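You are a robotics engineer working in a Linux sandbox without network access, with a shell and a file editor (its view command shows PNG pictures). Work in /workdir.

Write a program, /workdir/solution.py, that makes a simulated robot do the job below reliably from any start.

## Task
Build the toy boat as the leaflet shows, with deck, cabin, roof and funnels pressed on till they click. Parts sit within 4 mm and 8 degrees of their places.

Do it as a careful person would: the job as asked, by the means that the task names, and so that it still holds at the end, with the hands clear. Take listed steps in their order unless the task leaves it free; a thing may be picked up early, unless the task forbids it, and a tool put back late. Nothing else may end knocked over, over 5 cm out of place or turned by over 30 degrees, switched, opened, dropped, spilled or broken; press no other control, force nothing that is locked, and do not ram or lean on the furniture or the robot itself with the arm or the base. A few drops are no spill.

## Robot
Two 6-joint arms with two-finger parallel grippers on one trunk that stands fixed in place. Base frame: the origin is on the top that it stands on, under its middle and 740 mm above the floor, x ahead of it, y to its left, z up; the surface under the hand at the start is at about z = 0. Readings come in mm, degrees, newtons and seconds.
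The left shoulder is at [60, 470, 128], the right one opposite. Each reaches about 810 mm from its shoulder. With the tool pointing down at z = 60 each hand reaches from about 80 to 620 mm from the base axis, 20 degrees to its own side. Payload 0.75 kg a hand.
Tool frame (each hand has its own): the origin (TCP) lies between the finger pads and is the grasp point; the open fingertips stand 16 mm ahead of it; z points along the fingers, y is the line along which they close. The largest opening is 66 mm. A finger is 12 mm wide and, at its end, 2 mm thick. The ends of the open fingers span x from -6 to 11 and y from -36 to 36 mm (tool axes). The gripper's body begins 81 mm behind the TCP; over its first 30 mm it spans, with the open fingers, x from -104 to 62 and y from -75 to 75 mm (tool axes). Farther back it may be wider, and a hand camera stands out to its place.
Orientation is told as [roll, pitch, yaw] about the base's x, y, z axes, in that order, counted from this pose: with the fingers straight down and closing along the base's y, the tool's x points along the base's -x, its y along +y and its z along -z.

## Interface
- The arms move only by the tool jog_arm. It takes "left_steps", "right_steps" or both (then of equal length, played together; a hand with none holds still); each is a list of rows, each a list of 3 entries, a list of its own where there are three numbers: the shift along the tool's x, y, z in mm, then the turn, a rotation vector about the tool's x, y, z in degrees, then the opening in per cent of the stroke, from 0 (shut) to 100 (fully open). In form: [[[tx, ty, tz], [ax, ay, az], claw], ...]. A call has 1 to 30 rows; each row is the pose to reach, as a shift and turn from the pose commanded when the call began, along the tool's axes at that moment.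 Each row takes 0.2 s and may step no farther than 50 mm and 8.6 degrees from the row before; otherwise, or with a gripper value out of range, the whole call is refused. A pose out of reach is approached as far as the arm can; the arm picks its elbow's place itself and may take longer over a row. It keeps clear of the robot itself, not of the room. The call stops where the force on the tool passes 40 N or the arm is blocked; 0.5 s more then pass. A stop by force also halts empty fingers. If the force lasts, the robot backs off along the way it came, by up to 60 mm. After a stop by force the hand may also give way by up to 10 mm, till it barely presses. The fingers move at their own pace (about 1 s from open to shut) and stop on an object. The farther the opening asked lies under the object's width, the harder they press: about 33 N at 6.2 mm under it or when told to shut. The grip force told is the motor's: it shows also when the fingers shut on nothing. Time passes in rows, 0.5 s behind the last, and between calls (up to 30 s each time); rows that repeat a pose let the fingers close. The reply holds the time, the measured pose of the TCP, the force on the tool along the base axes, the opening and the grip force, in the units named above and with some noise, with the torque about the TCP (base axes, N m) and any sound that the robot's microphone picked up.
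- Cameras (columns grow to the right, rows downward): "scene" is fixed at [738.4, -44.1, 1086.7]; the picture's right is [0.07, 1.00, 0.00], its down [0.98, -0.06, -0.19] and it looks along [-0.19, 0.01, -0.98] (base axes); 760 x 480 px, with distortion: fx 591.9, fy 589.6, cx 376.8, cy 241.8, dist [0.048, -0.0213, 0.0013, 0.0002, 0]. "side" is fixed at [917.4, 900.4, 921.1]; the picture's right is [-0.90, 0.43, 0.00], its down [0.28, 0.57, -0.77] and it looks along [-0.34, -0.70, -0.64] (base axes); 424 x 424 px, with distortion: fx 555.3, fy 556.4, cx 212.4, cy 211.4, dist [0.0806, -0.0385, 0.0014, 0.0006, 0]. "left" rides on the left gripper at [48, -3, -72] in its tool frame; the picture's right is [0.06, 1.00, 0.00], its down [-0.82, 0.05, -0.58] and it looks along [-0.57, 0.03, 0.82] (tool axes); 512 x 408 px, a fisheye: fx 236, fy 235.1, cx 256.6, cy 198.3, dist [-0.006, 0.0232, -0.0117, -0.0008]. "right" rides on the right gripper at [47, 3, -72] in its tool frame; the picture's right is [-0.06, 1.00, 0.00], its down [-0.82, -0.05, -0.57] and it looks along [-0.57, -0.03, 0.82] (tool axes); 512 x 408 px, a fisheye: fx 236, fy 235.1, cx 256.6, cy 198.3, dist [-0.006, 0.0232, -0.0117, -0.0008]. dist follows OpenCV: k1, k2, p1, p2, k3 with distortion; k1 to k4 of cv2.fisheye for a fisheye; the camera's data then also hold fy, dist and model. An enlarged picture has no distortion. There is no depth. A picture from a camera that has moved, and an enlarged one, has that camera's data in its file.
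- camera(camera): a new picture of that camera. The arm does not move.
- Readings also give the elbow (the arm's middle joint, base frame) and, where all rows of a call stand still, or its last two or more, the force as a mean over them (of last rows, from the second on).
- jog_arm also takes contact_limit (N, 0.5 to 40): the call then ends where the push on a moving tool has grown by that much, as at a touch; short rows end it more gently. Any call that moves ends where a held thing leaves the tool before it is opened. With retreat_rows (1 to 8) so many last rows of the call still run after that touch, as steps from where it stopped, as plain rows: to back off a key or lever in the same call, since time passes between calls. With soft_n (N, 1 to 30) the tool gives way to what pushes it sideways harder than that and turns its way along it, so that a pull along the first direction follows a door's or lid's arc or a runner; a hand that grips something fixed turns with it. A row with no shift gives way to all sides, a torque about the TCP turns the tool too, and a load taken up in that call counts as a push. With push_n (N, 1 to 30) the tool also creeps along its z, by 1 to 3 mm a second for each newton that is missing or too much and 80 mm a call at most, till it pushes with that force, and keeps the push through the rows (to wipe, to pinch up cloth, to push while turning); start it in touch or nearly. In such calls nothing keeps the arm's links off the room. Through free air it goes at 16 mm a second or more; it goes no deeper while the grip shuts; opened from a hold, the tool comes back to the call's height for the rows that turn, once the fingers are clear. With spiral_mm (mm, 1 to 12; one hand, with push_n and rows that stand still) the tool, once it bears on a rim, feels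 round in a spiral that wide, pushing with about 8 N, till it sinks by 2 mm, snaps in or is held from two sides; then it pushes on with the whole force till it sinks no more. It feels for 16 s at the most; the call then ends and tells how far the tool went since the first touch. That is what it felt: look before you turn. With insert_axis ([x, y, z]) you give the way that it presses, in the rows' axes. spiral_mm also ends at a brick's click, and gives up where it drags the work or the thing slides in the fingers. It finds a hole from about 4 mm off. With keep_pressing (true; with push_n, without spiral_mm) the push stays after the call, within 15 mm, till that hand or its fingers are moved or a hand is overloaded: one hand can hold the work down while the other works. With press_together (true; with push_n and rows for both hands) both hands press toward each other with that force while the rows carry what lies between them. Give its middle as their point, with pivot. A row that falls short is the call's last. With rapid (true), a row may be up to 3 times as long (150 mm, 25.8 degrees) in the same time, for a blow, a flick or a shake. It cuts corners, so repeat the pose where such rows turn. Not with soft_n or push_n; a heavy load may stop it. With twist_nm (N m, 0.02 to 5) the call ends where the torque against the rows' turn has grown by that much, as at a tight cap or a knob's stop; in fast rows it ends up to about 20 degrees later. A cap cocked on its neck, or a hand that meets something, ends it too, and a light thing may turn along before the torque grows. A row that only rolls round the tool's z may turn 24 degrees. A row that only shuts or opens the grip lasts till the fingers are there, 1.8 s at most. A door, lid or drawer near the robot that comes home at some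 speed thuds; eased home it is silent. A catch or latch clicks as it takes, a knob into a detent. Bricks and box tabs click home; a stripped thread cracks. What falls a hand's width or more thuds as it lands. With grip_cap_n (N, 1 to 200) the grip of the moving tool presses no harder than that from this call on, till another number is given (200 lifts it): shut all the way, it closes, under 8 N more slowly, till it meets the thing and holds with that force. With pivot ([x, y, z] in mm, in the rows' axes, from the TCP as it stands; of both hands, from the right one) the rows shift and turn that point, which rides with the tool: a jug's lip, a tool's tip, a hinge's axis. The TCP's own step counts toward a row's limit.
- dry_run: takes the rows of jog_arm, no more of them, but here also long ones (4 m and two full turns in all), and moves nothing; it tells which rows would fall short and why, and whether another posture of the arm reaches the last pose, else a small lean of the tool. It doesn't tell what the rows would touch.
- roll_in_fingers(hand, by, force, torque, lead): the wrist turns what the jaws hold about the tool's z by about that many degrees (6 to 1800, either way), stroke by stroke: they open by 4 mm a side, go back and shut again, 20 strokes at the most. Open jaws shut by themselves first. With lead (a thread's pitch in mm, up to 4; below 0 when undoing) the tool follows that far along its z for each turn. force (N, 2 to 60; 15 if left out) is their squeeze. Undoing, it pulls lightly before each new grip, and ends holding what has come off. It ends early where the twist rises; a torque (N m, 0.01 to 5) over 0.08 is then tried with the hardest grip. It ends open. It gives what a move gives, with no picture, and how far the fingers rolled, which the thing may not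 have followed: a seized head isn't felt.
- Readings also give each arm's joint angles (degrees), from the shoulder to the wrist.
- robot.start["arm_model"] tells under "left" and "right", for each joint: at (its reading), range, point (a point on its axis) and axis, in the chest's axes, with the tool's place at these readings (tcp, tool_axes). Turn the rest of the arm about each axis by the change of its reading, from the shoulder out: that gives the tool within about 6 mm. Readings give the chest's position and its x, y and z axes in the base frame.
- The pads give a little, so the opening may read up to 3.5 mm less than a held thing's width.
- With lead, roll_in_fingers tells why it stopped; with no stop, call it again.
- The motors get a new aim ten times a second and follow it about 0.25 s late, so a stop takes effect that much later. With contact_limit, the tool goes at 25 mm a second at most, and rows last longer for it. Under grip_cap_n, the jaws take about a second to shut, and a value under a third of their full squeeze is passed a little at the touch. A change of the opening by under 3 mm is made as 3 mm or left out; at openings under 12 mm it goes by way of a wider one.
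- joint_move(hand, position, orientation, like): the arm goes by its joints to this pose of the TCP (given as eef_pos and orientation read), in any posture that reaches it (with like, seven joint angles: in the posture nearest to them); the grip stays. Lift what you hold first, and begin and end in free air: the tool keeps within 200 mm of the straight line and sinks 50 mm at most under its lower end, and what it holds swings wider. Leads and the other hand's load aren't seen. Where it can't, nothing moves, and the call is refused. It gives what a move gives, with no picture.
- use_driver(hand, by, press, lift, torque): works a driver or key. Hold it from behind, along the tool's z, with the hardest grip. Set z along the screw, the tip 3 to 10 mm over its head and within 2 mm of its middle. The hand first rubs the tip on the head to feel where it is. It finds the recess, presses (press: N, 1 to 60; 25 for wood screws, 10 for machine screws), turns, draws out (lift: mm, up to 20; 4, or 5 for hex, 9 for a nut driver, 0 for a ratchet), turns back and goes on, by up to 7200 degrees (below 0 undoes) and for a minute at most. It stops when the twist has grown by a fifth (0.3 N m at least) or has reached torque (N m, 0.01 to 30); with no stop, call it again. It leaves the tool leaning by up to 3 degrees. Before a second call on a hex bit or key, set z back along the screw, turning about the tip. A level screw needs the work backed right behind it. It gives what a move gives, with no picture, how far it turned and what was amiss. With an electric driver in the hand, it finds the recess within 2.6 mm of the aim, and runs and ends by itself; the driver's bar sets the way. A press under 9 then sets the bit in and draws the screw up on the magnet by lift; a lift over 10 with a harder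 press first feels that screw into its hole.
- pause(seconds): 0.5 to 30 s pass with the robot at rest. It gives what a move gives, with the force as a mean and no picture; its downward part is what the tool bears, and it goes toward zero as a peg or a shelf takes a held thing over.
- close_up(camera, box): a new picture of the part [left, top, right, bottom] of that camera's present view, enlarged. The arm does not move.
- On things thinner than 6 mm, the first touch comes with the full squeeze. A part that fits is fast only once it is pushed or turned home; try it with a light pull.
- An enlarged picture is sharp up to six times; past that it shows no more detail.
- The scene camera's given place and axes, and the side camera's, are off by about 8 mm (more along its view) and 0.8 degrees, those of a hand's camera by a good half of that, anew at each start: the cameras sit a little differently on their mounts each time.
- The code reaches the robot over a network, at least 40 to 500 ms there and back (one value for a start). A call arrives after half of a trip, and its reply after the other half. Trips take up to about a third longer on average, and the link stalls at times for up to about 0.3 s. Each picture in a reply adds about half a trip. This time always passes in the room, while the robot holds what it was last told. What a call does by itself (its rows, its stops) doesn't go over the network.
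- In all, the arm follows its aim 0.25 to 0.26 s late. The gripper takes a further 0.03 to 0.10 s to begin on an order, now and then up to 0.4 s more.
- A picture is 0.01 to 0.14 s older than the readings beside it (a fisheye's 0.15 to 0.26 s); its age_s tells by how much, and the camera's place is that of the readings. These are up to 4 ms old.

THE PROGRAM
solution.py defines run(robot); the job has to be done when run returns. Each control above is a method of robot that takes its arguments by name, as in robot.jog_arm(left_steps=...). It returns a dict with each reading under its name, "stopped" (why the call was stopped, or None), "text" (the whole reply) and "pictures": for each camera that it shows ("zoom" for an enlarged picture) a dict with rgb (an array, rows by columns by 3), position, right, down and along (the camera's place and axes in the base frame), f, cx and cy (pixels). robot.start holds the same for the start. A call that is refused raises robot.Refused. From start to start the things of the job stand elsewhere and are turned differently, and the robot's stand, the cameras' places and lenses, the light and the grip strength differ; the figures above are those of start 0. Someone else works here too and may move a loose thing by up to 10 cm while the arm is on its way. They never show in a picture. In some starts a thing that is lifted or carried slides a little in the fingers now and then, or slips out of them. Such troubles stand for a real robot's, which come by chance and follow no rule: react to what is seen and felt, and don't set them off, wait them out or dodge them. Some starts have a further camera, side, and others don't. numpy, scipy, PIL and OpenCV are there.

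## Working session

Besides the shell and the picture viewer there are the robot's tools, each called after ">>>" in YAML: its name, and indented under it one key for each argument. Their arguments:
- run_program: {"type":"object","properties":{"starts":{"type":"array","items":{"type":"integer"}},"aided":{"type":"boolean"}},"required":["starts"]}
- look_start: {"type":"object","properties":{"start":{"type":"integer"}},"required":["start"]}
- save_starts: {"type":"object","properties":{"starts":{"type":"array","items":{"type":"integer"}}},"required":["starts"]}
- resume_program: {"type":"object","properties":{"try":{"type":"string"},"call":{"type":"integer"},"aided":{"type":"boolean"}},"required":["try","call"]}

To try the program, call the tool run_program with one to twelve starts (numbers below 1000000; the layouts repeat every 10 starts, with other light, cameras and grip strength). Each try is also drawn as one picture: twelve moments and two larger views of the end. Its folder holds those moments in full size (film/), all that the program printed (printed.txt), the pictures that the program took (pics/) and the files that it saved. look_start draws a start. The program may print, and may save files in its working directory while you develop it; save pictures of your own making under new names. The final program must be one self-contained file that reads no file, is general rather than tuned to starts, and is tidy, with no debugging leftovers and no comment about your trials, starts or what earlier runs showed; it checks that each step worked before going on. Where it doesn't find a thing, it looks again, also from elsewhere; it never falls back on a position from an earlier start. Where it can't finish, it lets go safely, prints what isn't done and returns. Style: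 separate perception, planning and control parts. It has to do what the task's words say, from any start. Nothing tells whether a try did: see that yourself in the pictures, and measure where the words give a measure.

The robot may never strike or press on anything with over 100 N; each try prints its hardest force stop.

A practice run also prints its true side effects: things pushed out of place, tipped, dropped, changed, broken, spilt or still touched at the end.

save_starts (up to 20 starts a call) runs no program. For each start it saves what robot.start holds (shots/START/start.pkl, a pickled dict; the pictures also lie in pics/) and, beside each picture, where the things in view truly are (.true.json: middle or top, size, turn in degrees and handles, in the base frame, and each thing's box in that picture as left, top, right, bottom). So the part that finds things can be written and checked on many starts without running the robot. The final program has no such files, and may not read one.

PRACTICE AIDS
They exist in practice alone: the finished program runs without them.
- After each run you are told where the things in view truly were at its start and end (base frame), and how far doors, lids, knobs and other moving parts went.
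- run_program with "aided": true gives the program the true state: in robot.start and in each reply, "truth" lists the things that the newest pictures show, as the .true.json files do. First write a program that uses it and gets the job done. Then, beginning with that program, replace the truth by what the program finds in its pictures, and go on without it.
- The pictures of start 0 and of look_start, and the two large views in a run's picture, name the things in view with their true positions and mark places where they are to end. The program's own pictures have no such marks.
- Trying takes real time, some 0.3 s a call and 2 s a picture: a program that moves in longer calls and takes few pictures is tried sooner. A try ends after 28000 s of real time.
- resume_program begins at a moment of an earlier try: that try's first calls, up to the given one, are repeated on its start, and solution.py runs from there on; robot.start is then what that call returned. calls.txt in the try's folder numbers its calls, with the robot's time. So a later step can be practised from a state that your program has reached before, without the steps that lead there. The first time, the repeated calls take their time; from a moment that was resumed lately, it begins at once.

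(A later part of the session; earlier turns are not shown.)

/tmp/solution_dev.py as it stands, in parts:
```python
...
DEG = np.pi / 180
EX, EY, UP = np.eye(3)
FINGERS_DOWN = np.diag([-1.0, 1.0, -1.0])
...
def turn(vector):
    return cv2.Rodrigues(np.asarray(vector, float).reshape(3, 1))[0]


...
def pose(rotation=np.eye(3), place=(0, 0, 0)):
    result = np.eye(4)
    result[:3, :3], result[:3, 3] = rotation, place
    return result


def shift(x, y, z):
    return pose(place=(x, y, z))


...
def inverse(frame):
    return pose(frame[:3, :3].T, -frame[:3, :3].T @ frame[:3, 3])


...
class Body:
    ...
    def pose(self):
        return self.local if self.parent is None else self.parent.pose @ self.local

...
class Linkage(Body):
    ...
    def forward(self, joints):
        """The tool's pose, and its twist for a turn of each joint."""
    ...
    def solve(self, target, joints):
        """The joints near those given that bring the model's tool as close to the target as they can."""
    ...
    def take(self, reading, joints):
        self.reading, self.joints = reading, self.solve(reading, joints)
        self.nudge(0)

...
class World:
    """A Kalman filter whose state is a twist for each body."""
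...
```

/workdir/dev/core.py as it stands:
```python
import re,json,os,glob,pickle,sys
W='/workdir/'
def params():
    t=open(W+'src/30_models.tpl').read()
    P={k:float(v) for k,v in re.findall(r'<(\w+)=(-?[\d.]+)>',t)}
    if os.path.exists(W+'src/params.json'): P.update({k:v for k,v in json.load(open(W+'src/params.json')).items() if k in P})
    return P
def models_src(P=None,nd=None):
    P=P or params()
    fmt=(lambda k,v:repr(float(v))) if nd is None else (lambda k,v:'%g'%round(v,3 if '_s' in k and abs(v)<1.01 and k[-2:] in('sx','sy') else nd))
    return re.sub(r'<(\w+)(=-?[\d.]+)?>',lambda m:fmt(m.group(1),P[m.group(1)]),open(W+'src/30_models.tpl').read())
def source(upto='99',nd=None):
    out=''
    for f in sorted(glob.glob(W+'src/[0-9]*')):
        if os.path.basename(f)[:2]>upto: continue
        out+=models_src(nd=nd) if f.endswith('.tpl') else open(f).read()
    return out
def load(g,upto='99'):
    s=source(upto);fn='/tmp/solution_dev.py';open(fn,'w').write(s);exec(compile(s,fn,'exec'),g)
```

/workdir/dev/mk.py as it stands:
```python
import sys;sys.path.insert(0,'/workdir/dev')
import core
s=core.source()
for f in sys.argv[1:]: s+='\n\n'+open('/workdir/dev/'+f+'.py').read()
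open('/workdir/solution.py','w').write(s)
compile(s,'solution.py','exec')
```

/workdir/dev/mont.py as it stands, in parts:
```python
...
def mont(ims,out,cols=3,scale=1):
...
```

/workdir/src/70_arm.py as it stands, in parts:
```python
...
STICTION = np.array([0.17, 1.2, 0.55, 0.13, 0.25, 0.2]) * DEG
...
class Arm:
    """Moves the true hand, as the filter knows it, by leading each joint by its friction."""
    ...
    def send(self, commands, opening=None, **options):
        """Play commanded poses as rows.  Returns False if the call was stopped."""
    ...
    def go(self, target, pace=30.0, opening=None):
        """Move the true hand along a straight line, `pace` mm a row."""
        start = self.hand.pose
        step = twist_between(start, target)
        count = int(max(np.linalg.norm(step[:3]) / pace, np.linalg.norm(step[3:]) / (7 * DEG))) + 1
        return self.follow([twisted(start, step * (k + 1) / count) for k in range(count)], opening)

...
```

View /workdir/v/a.png

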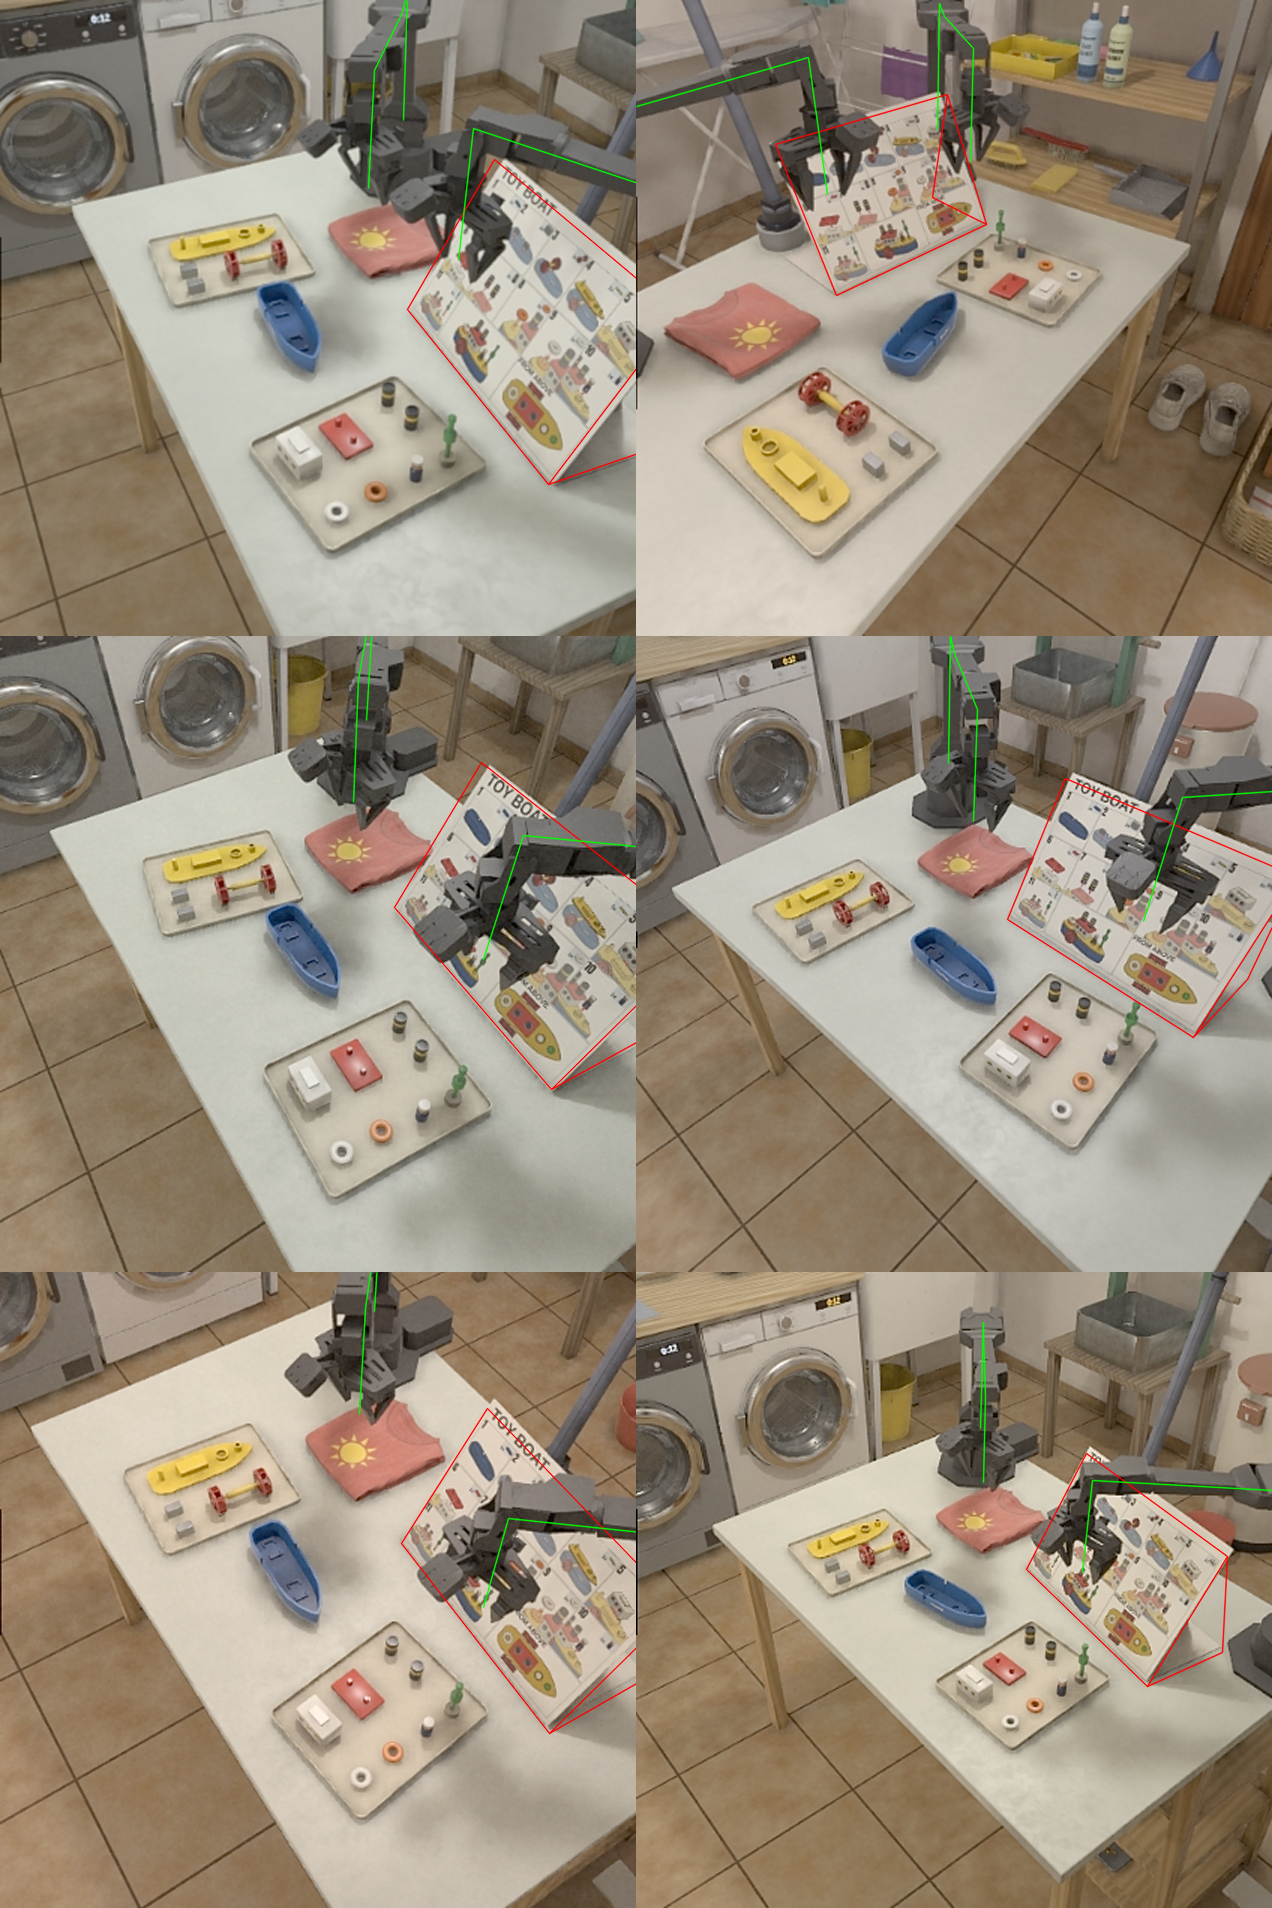

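```bash
cd /workdir && cat > dev/e7.py <<'E'
def tool(p,yaw=0,tilt=0): return pose(turn(UP*yaw*DEG)@turn(-EY*tilt*DEG)@FINGERS_DOWN,p)
def run(robot):
    np.set_printoptions(suppress=True,precision=1,linewidth=200)
    W=World();L=Arm(robot,'left',W)
    def leaf():
        r=robot.camera(camera='scene');T=r['truth'];T=T['things'] if isinstance(T,dict) else T
        t=[t for t in T if 'leaflet' in t['name']][0];return np.r_[t['centre'],t['yaw'],t['tilt'],t['size'][1:]]
    def at(th,d,z=290):
        r=np.sqrt(d*d-(z-128)**2);w=np.array([60+r*np.cos(th*DEG),470+r*np.sin(th*DEG),z]);T=tool(w,th,45);return T@shift(0,0,200)
    def sweep(P,back):
        L.go(P[0]);l0=leaf();print('leaf',l0)
        for T in P[1:]:
            L.go(T,5);l=leaf();j=L.reply['left_joint angles'];print('  waist %.1f shoulder %.1f'%(j[0],j[1]),L.reply['left_elbow'],l-l0)
            if np.abs(l-l0).max()>=1: break
        L.go(back)
    sweep([at(-56,d) for d in range(440,600,10)],at(-56,440))
    sweep([at(-45,d) for d in range(440,600,10)],at(-45,440))
    L.go(at(-10,440))
    sweep([at(th,588) for th in np.arange(-14,-46,-1.5)],at(-10,560))
E
python dev/mk.py e7
```

```text
(no output)
```

>>> run_program:
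  starts: [0]
  aided: true

```text
start 0: the program crashed; ended at 37 s after 26 calls; force stops 0; side effects: none; picture: runs/009_start0/film.png
truly, at the start (base frame, mm): boat hull middle [494.0, -88.0, 20.0], turned 85.0 degrees; ballast weight middle [594.0, -323.0, 15.0], turned 175.0 degrees; ballast weight middle [598.0, -274.0, 15.0], turned 175.0 degrees; paddle wheel axle middle [477.0, -285.0, 31.0], turned 175.0 degrees; boat mast middle [412.0, 262.0, 51.0], turned 97.0 degrees; toy captain middle [467.0, 268.0, 25.0], turned 97.0 degrees; orange lifebuoy middle [530.0, 268.0, 9.0], turned 97.0 degrees; white lifebuoy middle [594.0, 275.0, 9.0], turned 97.0 degrees; boat deck middle [498.0, -394.0, 22.0], turned 175.0 degrees; boat cabin middle [599.0, 168.0, 24.0], turned 97.0 degrees; cabin roof middle [520.0, 159.0, 15.0], turned 97.0 degrees; boat funnel middle [429.0, 123.0, 22.0], turned 97.0 degrees; boat funnel middle [422.0, 180.0, 22.0], turned 97.0 degrees; boat leaflet middle [196.0, 156.0, 133.0], turned 87.0 degrees; small red t-shirt middle [204.0, -254.0, 11.0], its own corners (two of the hem, then the upper outer ends) [[95.0, -281.0, 12.0], [95.0, -207.0, 8.0], [174.0, -188.0, 9.0], [176.0, -319.0, 11.0]], the middle of its top edge [92.0, -259.0, 8.0], 27% lying open; cabin parts tray middle [510.0, 203.0, 9.0], turned 97.0 degrees
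truly, at the end (base frame, mm): boat hull middle [494.0, -88.0, 20.0], turned 85.0 degrees; ballast weight middle [594.0, -323.0, 15.0], turned 175.0 degrees; ballast weight middle [598.0, -274.0, 15.0], turned 175.0 degrees; paddle wheel axle middle [477.0, -285.0, 31.0], turned 175.0 degrees; boat mast middle [412.0, 262.0, 51.0], turned 97.0 degrees; toy captain middle [467.0, 268.0, 25.0], turned 97.0 degrees; orange lifebuoy middle [530.0, 268.0, 9.0], turned 97.0 degrees; white lifebuoy middle [594.0, 275.0, 9.0], turned 97.0 degrees; boat deck middle [498.0, -394.0, 22.0], turned 175.0 degrees; boat cabin middle [599.0, 168.0, 24.0], turned 97.0 degrees; cabin roof middle [520.0, 159.0, 15.0], turned 97.0 degrees; boat funnel middle [429.0, 123.0, 22.0], turned 97.0 degrees; boat funnel middle [422.0, 180.0, 22.0], turned 97.0 degrees; small red t-shirt middle [204.0, -254.0, 11.0], its own corners (two of the hem, then the upper outer ends) [[95.0, -281.0, 12.0], [95.0, -207.0, 8.0], [174.0, -188.0, 9.0], [176.0, -319.0, 11.0]], the middle of its top edge [92.0, -259.0, 8.0], 27% lying open; deck parts tray middle [507.0, -342.0, 7.0], turned 85.0 degrees; cabin parts tray middle [510.0, 203.0, 9.0], turned 97.0 degrees
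leaf [196. 156. 133.  87.   0. 193. 265.]
  waist 55.9 shoulder 16.4 [139.0, 353.0, 398.9] [0. 0. 0. 0. 0. 0. 0.]
  waist 56.0 shoulder 18.1 [144.0, 346.0, 395.1] [0. 0. 0. 0. 0. 0. 0.]
  waist 56.0 shoulder 20.0 [149.1, 338.0, 389.7] [0. 0. 0. 0. 0. 0. 0.]
  waist 56.0 shoulder 22.0 [154.1, 331.0, 384.0] [0. 0. 0. 0. 0. 0. 0.]
  waist 56.0 shoulder 23.9 [158.1, 324.0, 378.0] [0. 0. 0. 0. 0. 0. 0.]
  waist 56.0 shoulder 25.9 [163.1, 316.9, 372.0] [0. 0. 0. 0. 0. 0. 0.]
  waist 56.0 shoulder 27.9 [168.1, 310.1, 365.1] [0. 0. 0. 0. 0. 0. 0.]
  waist 56.0 shoulder 30.1 [173.1, 302.1, 357.9] [0. 0. 0. 0. 0. 0. 0.]
  waist 56.0 shoulder 32.4 [178.1, 294.9, 349.1] [0. 0. 0. 0. 0. 0. 0.]
  waist 56.1 shoulder 34.7 [183.0, 288.1, 340.9] [0. 0. 0. 0. 0. 0. 0.]
  waist 55.8 shoulder 37.2 [188.1, 280.8, 330.9] [0. 0. 0. 0. 0. 0. 0.]
Traceback (most recent call last):
  File "solution.py", line 979, in run
    sweep([at(-56,d) for d in range(440,600,10)],at(-56,440))
    ~~~~~^^^^^^^^^^^^^^^^^^^^^^^^^^^^^^^^^^^^^^^^^^^^^^^^^^^^
  File "solution.py", line 976, in sweep
    L.go(T,5);l=leaf();j=L.reply['left_joint angles'];print('  waist %.1f shoulder %.1f'%(j[0],j[1]),L.reply['left_elbow'],l-l0)
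                ~~~~^^
  File "solution.py", line 970, in leaf
    t=[t for t in T if 'leaflet' in t['name']][0];return np.r_[t['centre'],t['yaw'],t['tilt'],t['size'][1:]]
      ~~~~~~~~~~~~~~~~~~~~~~~~~~~~~~~~~~~~~~~~^^^
IndexError: list index out of range
```

```bash
cd /workdir && python - <<'E'
s=open('dev/e7.py').read()
a=s.index("        r=robot.camera");b=s.index("    def at(")
s=s[:a]+"""        for cam in ('side','scene','right'):
            T=robot.camera(camera=cam)['truth'];T=T['things'] if isinstance(T,dict) else T
            for t in T:
                if 'leaflet' in t['name']: return np.r_[t['centre'],t['yaw'],t['tilt'],t['size'][1:]]
        return np.full(7,np.nan)
"""+s[b:]
s=s.replace("range(440,600,10)],at(-56","range(520,600,8)],at(-56").replace("range(440,600,10)],at(-45","range(490,600,8)],at(-45").replace("l0=leaf();print","l0=leaf();print")
s=s.replace("        L.go(P[0]);l0=leaf();","        l0=leaf();L.go(P[0]);").replace("L.reply['left_elbow'],","")
open('dev/e7.py','w').write(s)
E
python dev/mk.py e7
```

```text
(no output)
```

>>> run_program:
  starts: [0]
  aided: true

```text
start 0: the program ran to its end; ended at 201 s after 170 calls; force stops 1, the hardest at 40 N; side effects: none; picture: runs/010_start0/film.png
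truly, at the start (base frame, mm): boat hull middle [494.0, -88.0, 20.0], turned 85.0 degrees; ballast weight middle [594.0, -323.0, 15.0], turned 175.0 degrees; ballast weight middle [598.0, -274.0, 15.0], turned 175.0 degrees; paddle wheel axle middle [477.0, -285.0, 31.0], turned 175.0 degrees; boat mast middle [412.0, 262.0, 51.0], turned 97.0 degrees; toy captain middle [467.0, 268.0, 25.0], turned 97.0 degrees; orange lifebuoy middle [530.0, 268.0, 9.0], turned 97.0 degrees; white lifebuoy middle [594.0, 275.0, 9.0], turned 97.0 degrees; boat deck middle [498.0, -394.0, 22.0], turned 175.0 degrees; boat cabin middle [599.0, 168.0, 24.0], turned 97.0 degrees; cabin roof middle [520.0, 159.0, 15.0], turned 97.0 degrees; boat funnel middle [429.0, 123.0, 22.0], turned 97.0 degrees; boat funnel middle [422.0, 180.0, 22.0], turned 97.0 degrees; boat leaflet middle [196.0, 156.0, 133.0], turned 87.0 degrees; small red t-shirt middle [204.0, -254.0, 11.0], its own corners (two of the hem, then the upper outer ends) [[95.0, -281.0, 12.0], [95.0, -207.0, 8.0], [174.0, -188.0, 9.0], [176.0, -319.0, 11.0]], the middle of its top edge [92.0, -259.0, 8.0], 27% lying open; cabin parts tray middle [510.0, 203.0, 9.0], turned 97.0 degrees
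truly, at the end (base frame, mm): boat hull middle [494.0, -88.0, 20.0], turned 85.0 degrees; ballast weight middle [594.0, -323.0, 15.0], turned 175.0 degrees; ballast weight middle [598.0, -274.0, 15.0], turned 175.0 degrees; paddle wheel axle middle [477.0, -285.0, 31.0], turned 175.0 degrees; boat mast middle [412.0, 262.0, 51.0], turned 97.0 degrees; toy captain middle [467.0, 268.0, 25.0], turned 97.0 degrees; orange lifebuoy middle [530.0, 268.0, 9.0], turned 97.0 degrees; white lifebuoy middle [594.0, 275.0, 9.0], turned 97.0 degrees; boat deck middle [498.0, -394.0, 22.0], turned 175.0 degrees; boat cabin middle [599.0, 168.0, 24.0], turned 97.0 degrees; cabin roof middle [520.0, 159.0, 15.0], turned 97.0 degrees; boat funnel middle [429.0, 123.0, 22.0], turned 97.0 degrees; boat funnel middle [422.0, 180.0, 22.0], turned 97.0 degrees; small red t-shirt middle [204.0, -254.0, 11.0], its own corners (two of the hem, then the upper outer ends) [[95.0, -281.0, 12.0], [95.0, -207.0, 8.0], [174.0, -188.0, 9.0], [176.0, -319.0, 11.0]], the middle of its top edge [92.0, -259.0, 8.0], 27% lying open; cabin parts tray middle [510.0, 203.0, 9.0], turned 97.0 degrees; deck parts tray middle [507.0, -342.0, 7.0], turned 85.0 degrees
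 87.   0. 193. 265.]
  waist 56.0 shoulder 32.2 [0. 0. 0. 0. 0. 0. 0.]
  waist 56.0 shoulder 34.0 [0. 0. 0. 0. 0. 0. 0.]
  waist 56.0 shoulder 35.8 [0. 0. 0. 0. 0. 0. 0.]
  waist 55.7 shoulder 37.7 [0. 0. 0. 0. 0. 0. 0.]
  waist 55.7 shoulder 39.7 [nan nan nan nan nan nan nan]
  waist 55.5 shoulder 42.1 [nan nan nan nan nan nan nan]
  waist 55.4 shoulder 44.7 [nan nan nan nan nan nan nan]
  waist 55.2 shoulder 46.8 [nan nan nan nan nan nan nan]
  waist 55.2 shoulder 47.7 [nan nan nan nan nan nan nan]
leaf [202. 155. 133.  84.   0. 193. 265.]
  waist 45.0 shoulder 25.6 [0. 0. 0. 0. 0. 0. 0.]
  waist 45.0 shoulder 27.5 [0. 0. 0. 0. 0. 0. 0.]
  waist 44.9 shoulder 28.8 [0. 0. 0. 0. 0. 0. 0.]
  waist 44.9 shoulder 30.8 [nan nan nan nan nan nan nan]
  waist 44.9 shoulder 32.3 [nan nan nan nan nan nan nan]
  waist 44.9 shoulder 34.1 [nan nan nan nan nan nan nan]
  waist 44.9 shoulder 36.2 [nan nan nan nan nan nan nan]
  waist 44.9 shoulder 38.3 [nan nan nan nan nan nan nan]
  waist 44.9 shoulder 40.3 [nan nan nan nan nan nan nan]
  waist 44.9 shoulder 42.8 [nan nan nan nan nan nan nan]
  waist 44.9 shoulder 45.0 [nan nan nan nan nan nan nan]
  waist 44.9 shoulder 48.5 [nan nan nan nan nan nan nan]
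  waist 44.8 shoulder 49.5 [nan nan nan nan nan nan nan]
leaf [nan nan nan nan nan nan nan]
  waist 15.8 shoulder 50.0 [nan nan nan nan nan nan nan]
  waist 17.1 shoulder 49.5 [nan nan nan nan nan nan nan]
  waist 18.5 shoulder 49.2 [nan nan nan nan nan nan nan]
  waist 20.0 shoulder 49.1 [nan nan nan nan nan nan nan]
  waist 21.5 shoulder 48.9 [nan nan nan nan nan nan nan]
  waist 23.1 shoulder 48.9 [nan nan nan nan nan nan nan]
  waist 24.4 shoulder 48.9 [nan nan nan nan nan nan nan]
  waist 26.0 shoulder 48.9 [nan nan nan nan nan nan nan]
  waist 27.6 shoulder 48.9 [nan nan nan nan nan nan nan]
  waist 29.0 shoulder 48.8 [nan nan nan nan nan nan nan]
  waist 30.4 shoulder 48.8 [nan nan nan nan nan nan nan]
  waist 32.0 shoulder 48.8 [nan nan nan nan nan nan nan]
  waist 33.5 shoulder 48.7 [nan nan nan nan nan nan nan]
  waist 35.1 shoulder 48.7 [nan nan nan nan nan nan nan]
  waist 36.6 shoulder 48.7 [nan nan nan nan nan nan nan]
  waist 38.1 shoulder 48.7 [nan nan nan nan nan nan nan]
  waist 39.4 shoulder 48.6 [nan nan nan nan nan nan nan]
  waist 41.0 shoulder 48.6 [nan nan nan nan nan nan nan]
  waist 42.4 shoulder 48.6 [nan nan nan nan nan nan nan]
  waist 44.0 shoulder 48.6 [nan nan nan nan nan nan nan]
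  waist 45.7 shoulder 48.5 [nan nan nan nan nan nan nan]
```

```bash
cd /workdir && grep -n -i "stop" runs/010_start0/calls.txt | head; sed -n 1,6p runs/010_start0/calls.txt | cut -c1-200; python - <<'E'
import glob,cv2,sys
sys.path.insert(0,'dev');from mont import mont
F=sorted(glob.glob('runs/010_start0/film/*'));print(F)
ims=[cv2.imread(F[k]) for k in (0,1,2,3,5,7,8,10,11)]
h,w=ims[0].shape[:2]
mont([i[:h*5//10,w*4//10:] for i in ims],'v/a.png',3,1.1)
E
```

```text
1 0.3 s camera
2 4.2 s jog_arm
3 6.2 s jog_arm
4 6.7 s camera
5 8.9 s jog_arm
6 9.4 s camera
['runs/010_start0/film/00_0s.png', 'runs/010_start0/film/01_18s.png', 'runs/010_start0/film/02_35s.png', 'runs/010_start0/film/03_57s.png', 'runs/010_start0/film/04_73s.png', 'runs/010_start0/film/05_90s.png', 'runs/010_start0/film/06_110s.png', 'runs/010_start0/film/07_128s.png', 'runs/010_start0/film/08_146s.png', 'runs/010_start0/film/09_164s.png', 'runs/010_start0/film/10_182s.png', 'runs/010_start0/film/11_201s.png']
```

View /workdir/v/a.png

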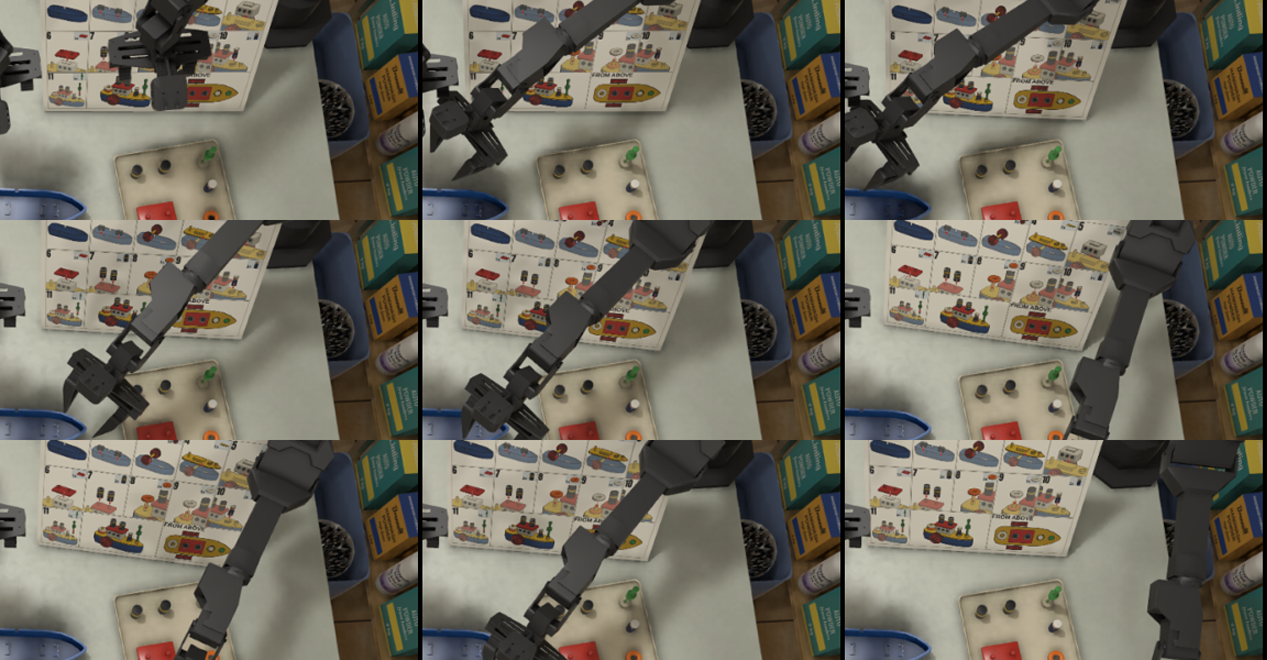

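```bash
cd /workdir && python - <<'E'
import glob,cv2,numpy as np,re
F=sorted(glob.glob('runs/010_start0/pics/*_scene.png'))
calls=[l.split() for l in open('runs/010_start0/calls.txt')]
prev=None;out=[]
for f in F:
    im=cv2.imread(f,0).astype(np.float32)
    if prev is not None:
        r=[]
        for (x0,x1) in((345,425),(500,590)):
            a,b=prev[85:150,x0:x1].copy(),im[85:150,x0:x1].copy()
            (dx,dy),q=cv2.phaseCorrelate(a,b,cv2.createHanningWindow(a.shape[::-1],cv2.CV_32F));r+=[dx,dy]
        out.append('%s %s'%(f[-13:-10],' '.join('%.1f'%x for x in r)))
    prev=im
print(' | '.join(out))
E
grep -c . runs/010_start0/printed.txt; head -5 runs/010_start0/printed.txt
```

```text
016 0.2 0.4 0.0 0.0 | 020 -4.0 4.2 -0.1 1.6 | 024 -4.2 4.2 -0.1 3.2 | 028 -1.9 2.8 -0.7 2.8 | 032 -0.9 -1.0 -1.2 1.1 | 047 -2.1 -0.4 0.4 -0.7 | 051 0.1 0.2 -0.0 -0.0 | 055 0.0 0.2 -0.0 0.0 | 059 0.0 -0.0 -0.0 -0.1 | 063 0.0 0.0 0.0 0.0 | 067 0.0 0.0 -0.0 0.0 | 071 -0.7 0.3 -0.6 1.8 | 075 -0.9 0.9 -1.0 3.5 | 079 -1.4 1.7 -1.8 5.8 | 083 0.1 -0.9 -0.1 0.3 | 089 0.0 -3.6 -0.8 -0.5 | 095 0.0 0.0 0.0 0.0 | 099 0.0 0.0 -0.0 -0.1 | 103 0.0 -0.0 -0.0 0.0 | 107 -0.0 0.0 0.0 -0.0 | 111 -0.0 0.0 0.0 0.0 | 115 -0.0 -0.0 -0.0 -0.0 | 119 -0.0 -0.0 -0.0 -0.0 | 123 -0.0 0.0 -0.0 0.0 | 127 0.0 0.0 -0.0 0.0 | 131 -1.9 -0.2 -1.8 -0.5 | 135 -1.8 -0.2 -2.2 -0.9 | 139 -1.9 -0.3 -2.2 -1.5 | 143 -1.7 -0.2 -2.3 -0.1 | 147 -1.7 -0.3 -1.4 -0.0 | 151 -1.5 -0.3 -1.9 -1.2 | 155 -1.3 -0.2 -1.8 -1.4 | 159 -1.1 -0.2 -1.3 -1.3 | 163 -1.2 -0.2 -1.4 -1.5 | 167 -1.2 -0.2 -1.4 -1.3 | 171 -1.1 -0.4 -1.1 -1.5 | 175 -1.4 -0.5 -1.3 -1.6
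46
leaf [196. 156. 133.  87.   0. 193. 265.]
  waist 56.0 shoulder 32.2 [0. 0. 0. 0. 0. 0. 0.]
  waist 56.0 shoulder 34.0 [0. 0. 0. 0. 0. 0. 0.]
  waist 56.0 shoulder 35.8 [0. 0. 0. 0. 0. 0. 0.]
  waist 55.7 shoulder 37.7 [0. 0. 0. 0. 0. 0. 0.]
```

```bash
cd /workdir && sed -n 1,48p runs/008_start0/printed.txt | cut -c1-170; cat dev/e5.py dev/an4.py | cut -c1-220
```

```text
right above [-1.21 -0.19 -5.23] down [-0.61  0.01 -0.43  0.19  0.25 -0.26] trim 5 [-0.21 -0.06 -0.07] [-0.09  0.03  0.36] sag [ 0.05 -0.6   0.08  0.   -0.07  0.06]
     4 lower [-0.5  -0.1   0.2   0.13  0.06 -0.1 ]
right above [-0.6   1.62 -0.21] down [-2.2  -0.08 -1.11  0.13  0.25 -0.  ] trim 10 [0.89 1.06 0.12] [ 0.53 -0.36  0.  ] sag [ 0.   -0.52 -0.34  0.    0.14 -0.09]
     4 lower [ 0.    0.9   3.2   0.22 -0.04 -0.  ]
      e [-0.22  1.39  1.81  0.24  0.15 -0.03] lead [ 0.05 -0.58  0.7  -0.52 -0.42  0.03]
      e [-0.92  0.59  0.61  0.07  0.29 -0.03] lead [ 0.01 -0.53  0.73 -0.53 -0.56 -0.01]
      e [ 0.58  0.49  0.31  0.07 -0.12 -0.03] lead [ 0.02 -0.57 -0.1  -0.26 -0.23 -0.02]
      e [-0.32  0.79  0.31  0.12  0.07 -0.03] lead [-0.02 -0.55 -0.07 -0.16  0.23 -0.19]
      e [-0.52  0.69  0.41  0.12  0.07 -0.03] lead [ 0.   -0.52 -0.11 -0.31  0.32 -0.02]
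      e [-1.22 -0.21  0.51 -0.03  0.31 -0.03] lead [ 0.05 -0.54 -0.08 -0.51 -0.32  0.03]
      e [-0.92 -0.11  0.91 -0.05  0.22 -0.03] lead [-0.01 -0.58  0.06 -0.34 -0.55 -0.04]
      e [ 0.48  1.19  0.91  0.27 -0.16 -0.03] lead [-0.    0.32  0.03 -0.37 -0.26 -0.02]
      e [ 0.48 -0.31  0.91 -0.02 -0.1  -0.03] lead [ 0.07  0.45 -0.09 -0.22  0.21  0.03]
      e [-0.82 -0.11  0.11 -0.15  0.24 -0.03] lead [-0.05  0.45 -0.02  0.11 -0.01 -0.24]
right above [-0.42  0.89 -1.19] down [-0.12  1.59  2.21  0.22  0.05 -0.03] trim 10 [ 0.95  0.19 -0.11] [ 0.15 -0.24  0.03] sag [ 0.01 -0.57 -0.04  0.   -0.05 -0.01]
     4 lower [-0.9   0.1  -1.9   0.14  0.17 -0.  ]
      e [-0.29 -0.28 -1.45  0.12  0.07  0.03] lead [ 0.04 -0.74 -0.21 -0.08 -0.01 -0.12]
      e [-0.69 -0.28 -1.15  0.15  0.17  0.03] lead [ 0.06 -1.72  0.23 -0.19 -0.15  0.18]
      e [-0.69 -0.18 -0.85  0.15  0.17  0.03] lead [ 0.05 -1.84  0.3  -0.28 -0.35  0.21]
      e [-0.39  0.02  0.65  0.53 -0.35 -0.27] lead [ 0.03 -1.46 -0.3  -0.27  0.21 -0.07]
right above [ 0.51  0.02 -0.75] down [-0.29 -0.28  0.55  0.05  0.19 -0.17] trim 4 [ 0.2  -0.3  -0.65] [-0.53  0.35  0.27] sag [ 0.05 -0.77  0.23  0.   -0.27 -0.01]
     4 lower [-1.   -0.5  -1.2   0.12  0.07  0.  ]
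right above [-0.36  0.99  1.48] down [-1.56  0.69  0.58  0.03  0.22 -0.03] trim 10 [-0.22 -0.51  0.12] [0.16 0.16 0.03] sag [ 0.05 -0.76  0.11  0.   -0.16 -0.09]
     4 lower [ 0.   -0.    0.2   0.13 -0.06  0.  ]
right above [0.35 1.43 0.45] down [-1.55  0.23  1.05 -0.06  0.4  -0.06] trim 5 [ 0.25  0.02 -0.45] [ 0.1   0.02 -0.14] sag [-0.01 -0.7   0.22  0.   -0.07 -0.21]
     4 lower [-0.9   0.1   1.4   0.07  0.21 -0.  ]
right above [-0.98  0.42 -0.52] down [-0.98  0.02 -2.42  0.02  0.2   0.09] trim 8 [ 0.28 -0.22 -0.68] [ 0.   -0.    0.01] sag [-0.02 -0.69  0.17  0.   -0.18 -0.19]
     4 lower [-0.6   0.6   1.2   0.11  0.09  0.1 ]
right above [0.57 1.06 2.65] down [-2.63 -1.54 -2.55 -0.13  0.48 -0.01] trim 10 [ 0.75  1.46 -1.45] [ 0.22 -0.04  0.31] sag [-0.01 -0.45  0.01  0.    0.11 -0.11]
     4 lower [-1.5  -0.2   1.3  -0.08  0.29 -0.1 ]
left above [-0.42  0.52 -5.61] down [-1.32  0.12 -3.61  0.16  0.3   0.1 ] trim 10 [ 1.51  0.07 -0.98] [-0.03 -0.16  0.19] sag [-0.05  0.06 -0.87  0.06  0.58  0.  ]
     4 lower [-0.1  -0.3  -0.5  -0.08  0.1  -0.06]
left above [-0.48  0.79 -1.81] down [ 0.92 -0.91  2.59 -0.1  -0.02  0.05] trim 4 [ 0.24  0.23 -1.29] [-0.15 -0.28  0.12] sag [-0.03  0.29 -1.05 -0.01  0.57  0.08]
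     4 lower [-0.3   0.1   2.4   0.1   0.02 -0.1 ]
      e [-0.14  0.24 -3.62  0.27  0.51  0.14] lead [-0.04 -1.27 -0.31  0.1  -0.15 -0.04]
      e [ 0.16 -0.76 -0.92 -0.12  0.32  0.06] lead [-0.03 -1.5  -0.13 -0.12 -0.15 -0.09]
      e [ 0.16 -0.76  1.08 -0.21  0.15  0.07] lead [-0.05 -1.44 -0.36 -0.15  0.51  0.05]
      e [ 0.36  0.74 -0.02  0.2   0.09  0.03] lead [ 0.   -0.05 -0.49 -0.03  0.53  0.07]
      e [-0.04  0.04  0.48 -0.01  0.16  0.07] lead [-0.06 -0.07 -0.38  0.24 -0.02 -0.21]
left above [ 1.16 -0.66 -2.52] down [-0.14  0.24 -4.12  0.28  0.34 -0.14] trim 5 [ 0.12 -0.04 -0.48] [ 0.01 -0.16 -0.07] sag [-0.03 -0.1  -0.35  0.06  0.13  0.09]
     4 lower [-0.7   0.2  -0.7  -0.01  0.16 -0.11]
      e [ 0.01  0.94  1.15  0.14  0.13 -0.13] lead [-0.05 -0.08  0.11  0.36 -0.16 -0.36]
      e [ 0.61  0.44  2.15 -0.12 -0.05 -0.26] lead [ 0.04 -0.16  0.68  0.22 -0.48 -0.26]
      e [-0.49  0.34 -2.95 -0.18  0.47 -0.01] lead [ 0.01 -0.07 -0.   -0.15  0.07  0.23]
      e [-0.19 -0.26  1.85 -0.22  0.32 -0.09] lead [-0.03 -0.23 -0.01 -0.22 -0.17 -0.13]
      e [ 0.81  0.14  1.45 -0.21 -0.02 -0.06] lead [ 0.03 -0.02  0.25 -0.14 -0.   -0.03]
      e [ 0.31  0.34 -1.05 -0.17  0.13 -0.08] lead [ 0.01 -0.11  0.04 -0.03  0.17  0.13]
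left above [1.21 0.34 2.55] down [ 1.51  0.94 -0.85  0.1  -0.03  0.18] trim 6 [-0.25 -0.25  1.05] [ 0.17 -0.13  0.08] sag [ 0.   -0.12 -0.19 -0.17  0.11  0.03]
def run(robot):
    np.set_printoptions(suppress=True,precision=2,linewidth=200)
    R=Arm(robot,'right');L=Arm(robot,'left');K=Kin(robot.start,'right')
    def q(): return np.radians(R.r['right_joint angles'])[IDX]
    def st(tag):
        M=R.meas();qm=K.ik(M,q());qc=K.ik(R.cmd,q())
        print('%-8s t%.1f'%(tag,R.r['time_s']),'p',M[:3,3],'e',M[:3,3]-R.cmd[:3,3],'dq',np.degrees(qc-qm),'F',R.r['right_wrist_force'],R.r['stopped'] or '')
    def jm(P):
        R.r=robot.joint_move(hand='right',position=P[:3,3].tolist(),orientation=Rot.from_matrix(P[:3,:3]@DOWN).as_euler('xyz',degrees=True).tolist(),like=R.r['right_joint angles']);R.cmd=P.copy()
    L.go(tool([330,560,260],0))
    st('0');jm(R.cmd);st('jm');print(R.r['text'][-300:].split('chest axes')[-1]);R.r=robot.pause(seconds=30);st('wait')
    print(robot.dry_run(right_steps=[[[-300,300,0],[0,0,0],100]])['text'][-600:])
    jm(tool([430,-160,160],45));st('jm2');R.r=robot.pause(seconds=30);R.r=robot.pause(seconds=30);st('wait')
    rng=np.random.default_rng(0);q0=K.ik(R.cmd,q());q0=K.ik(tool([430,-110,130],45),q0)
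    for k in range(60):
        R.go(K.fk(q0+np.radians(rng.uniform(-3,3,6))),hold=1)
    b=robot.start['pictures']['scene'];s=robot.start['pictures']['side']
    for yaw,tilt,g in ((45,75,100),(135,0,100),(45,0,100),(-25,0,100),(-25,0,30)):
        P=tool([480,-60,200],yaw,tilt)
        if tilt: P=tool([520,-20,200],yaw,tilt)@T(rv([0,0,np.pi/2]),[0,0,0])
        else: P=tool([400,-130,120],yaw,0)
        R.go(P,hold=2);R.claw(g);c=(P@[0,0,-70,1])[:3]
        zoom_at(robot,'scene',b,c,130,'g');zoom_at(robot,'side',s,c,130,'g')
    save(robot)
import sys;sys.path.insert(0,'/workdir/dev')
from tune import *
from kin import Kin,IDX,T
D=pickle.load(open(f'/workdir/runs/007_start0/log.pkl','rb'));side='right'
K=Kin(D['start'],side);E=[];DQ=[];prev=None;TAU=[]
for l in [l for l in D['log'] if l['kind']=='jog' and l['side']==side][:60]:
    r=l['r'];q=np.radians(r[side+'_joint angles'])[IDX];M=T(rpy(r[side+'_orientation']),r[side+'_eef_pos'])
    F,J=K.fk(q,True);e=K.ik(F@np.linalg.inv(M)@l['cmd'],q)-q
    if prev is not None: E.append(np.degrees(e));DQ.append(np.degrees(q-prev));TAU.append(-J.T@np.r_[r[side+'_wrist_force'],1000*np.array(r[side+'_torque'])]/1000)
    prev=q
E,DQ,TAU=map(np.array,(E,DQ,TAU))
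for sg in(1,-1):
    print('  dir',sg,' '.join('%5.2f±%.2f(%d)'%(E[m,j].mean(),E[m,j].std(),m.sum()) for j in range(6) for m in [DQ[:,j]*sg>0.5]))
    print('  tau',sg,' '.join('%5.2f±%.2f(%d)'%(TAU[m,j].mean(),TAU[m,j].std(),m.sum()) for j in range(6) for m in [DQ[:,j]*sg>0.5]))
st,P=pics('007_start0');ims=[]
J=None
for l in D['log']:
    if l['kind']=='jog': J=l;continue
    v=View(l['pic']);r=J['r'];M=inverse(v.told)@T(rpy(r['right_orientation']),r['right_eef_pos']);im=overlay(v,[],1)
    def line(a,b,c): cv2.line(im,*[tuple(v.project(carry(M,p)).round().astype(int).tolist()) for p in (a,b)],c,1,cv2.LINE_AA)
    for z in (-81,-111):
        for a,b in (((-104,-75),(62,-75)),((62,-75),(62,75)),((62,75),(-104,75)),((-104,75),(-104,-75))): line((*a,z),(*b,z),(0,255,0))
    line((0,0,16),(0,0,-200),(0,0,255));line((47,0,-72),(47-11,0,-72+16),(255,255,0));line((0,0,0),(30,0,0),(0,0,255))
    ims.append(im)
mont(ims[0::2],'v/a.png',3,.9);mont(ims[1::2],'v/b.png',3,1)
```

```bash
cd /workdir && cat > dev/e8.py <<'E'
import pickle
def tool(p,yaw=0,tilt=0): return pose(turn(UP*yaw*DEG)@turn(-EY*tilt*DEG)@FINGERS_DOWN,p)
def run(robot):
    np.set_printoptions(suppress=True,precision=2,linewidth=200)
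    W=World();R=Arm(robot,'right',W);K=R.linkage;rng=np.random.default_rng(0)
    P=tool([420,-60,120],50,20);R.go(P)
    R.take(robot.joint_move(hand='right',position=P[:3,3].tolist(),orientation=Rotation.from_matrix(P[:3,:3]@FINGERS_DOWN).as_euler('xyz',degrees=True).tolist(),like=R.reply['right_joint angles']));R.command=P
    q0=K.solve(P,K.joints);F0=P@inverse(K.forward(q0)[0]);fk=lambda q:F0@K.forward(q)[0]
    log=[]
    def rec(tag,c): log.append((tag,c.copy(),K.reading.copy(),R.reply['time_s'],R.reply['right_joint angles'],R.force.copy()))
    tri=np.r_[np.arange(0,20),np.arange(20,-20,-1),np.arange(-20,1)]/20
    for tag,amp in(('a',[.6,0,1.6,0,0,0]),('b',[0,0,0,.8,.9,0]),('c',[0,2.6,0,0,0,.8])):
        for t in tri:
            c=t*np.array(amp)*DEG;R.send([fk(q0+c)]*2);rec(tag,c)
    for tag,top,n in(('d',1.8,12),('e',1.5,20)):
        for k in range(10):
            R.send([fk(q0+rng.uniform(-2,2,6)*DEG)])
            c=rng.uniform(-1,1,6)*DEG*(k>=5)*.3
            R.send([fk(q0+c+STICTION*a*(-1)**i) for i,a in enumerate(np.linspace(top,.5,n))]+[fk(q0+c)]*2);rec(tag,c)
    pickle.dump(dict(log=log,q0=q0,F0=F0,model=robot.start['arm_model']),open('log.pkl','wb'))
E
python dev/mk.py e8
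```

```text
(no output)
```

>>> run_program:
  starts: [3]
  aided: true

```text
start 3: the program ran to its end; ended at 397 s after 285 calls; force stops 0; side effects: none; picture: runs/011_start3/film.png
truly, at the start (base frame, mm): boat hull middle [481.0, -47.0, 20.0], turned 89.0 degrees; ballast weight middle [611.0, -302.0, 15.0], turned 174.0 degrees; ballast weight middle [617.0, -252.0, 15.0], turned 174.0 degrees; paddle wheel axle middle [495.0, -260.0, 31.0], turned 174.0 degrees; boat mast middle [429.0, 258.0, 51.0], turned 92.0 degrees; toy captain middle [484.0, 261.0, 25.0], turned 92.0 degrees; orange lifebuoy middle [547.0, 255.0, 9.0], turned 92.0 degrees; white lifebuoy middle [611.0, 258.0, 9.0], turned 92.0 degrees; boat deck middle [513.0, -369.0, 22.0], turned 174.0 degrees; boat cabin middle [609.0, 151.0, 24.0], turned 92.0 degrees; cabin roof middle [529.0, 147.0, 15.0], turned 92.0 degrees; boat funnel middle [435.0, 118.0, 22.0], turned 92.0 degrees; boat funnel middle [432.0, 176.0, 22.0], turned 92.0 degrees; boat leaflet middle [198.0, 119.0, 133.0], turned 89.0 degrees; small red t-shirt middle [204.0, -254.0, 11.0], its own corners (two of the hem, then the upper outer ends) [[95.0, -281.0, 12.0], [95.0, -207.0, 8.0], [174.0, -188.0, 9.0], [176.0, -319.0, 11.0]], the middle of its top edge [92.0, -259.0, 8.0], 27% lying open; deck parts tray middle [524.0, -318.0, 7.0], turned 84.0 degrees
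truly, at the end (base frame, mm): boat hull middle [481.0, -47.0, 20.0], turned 89.0 degrees; ballast weight middle [611.0, -302.0, 15.0], turned 174.0 degrees; ballast weight middle [617.0, -252.0, 15.0], turned 174.0 degrees; paddle wheel axle middle [495.0, -260.0, 31.0], turned 174.0 degrees; boat mast middle [429.0, 258.0, 51.0], turned 92.0 degrees; toy captain middle [484.0, 261.0, 25.0], turned 92.0 degrees; orange lifebuoy middle [547.0, 255.0, 9.0], turned 92.0 degrees; white lifebuoy middle [611.0, 258.0, 9.0], turned 92.0 degrees; boat deck middle [513.0, -369.0, 22.0], turned 174.0 degrees; boat cabin middle [609.0, 151.0, 24.0], turned 92.0 degrees; cabin roof middle [529.0, 147.0, 15.0], turned 92.0 degrees; boat funnel middle [435.0, 118.0, 22.0], turned 92.0 degrees; boat funnel middle [432.0, 176.0, 22.0], turned 92.0 degrees; boat leaflet middle [198.0, 119.0, 133.0], turned 89.0 degrees; deck parts tray middle [524.0, -318.0, 7.0], turned 84.0 degrees; cabin parts tray middle [522.0, 192.0, 9.0], turned 92.0 degrees
```

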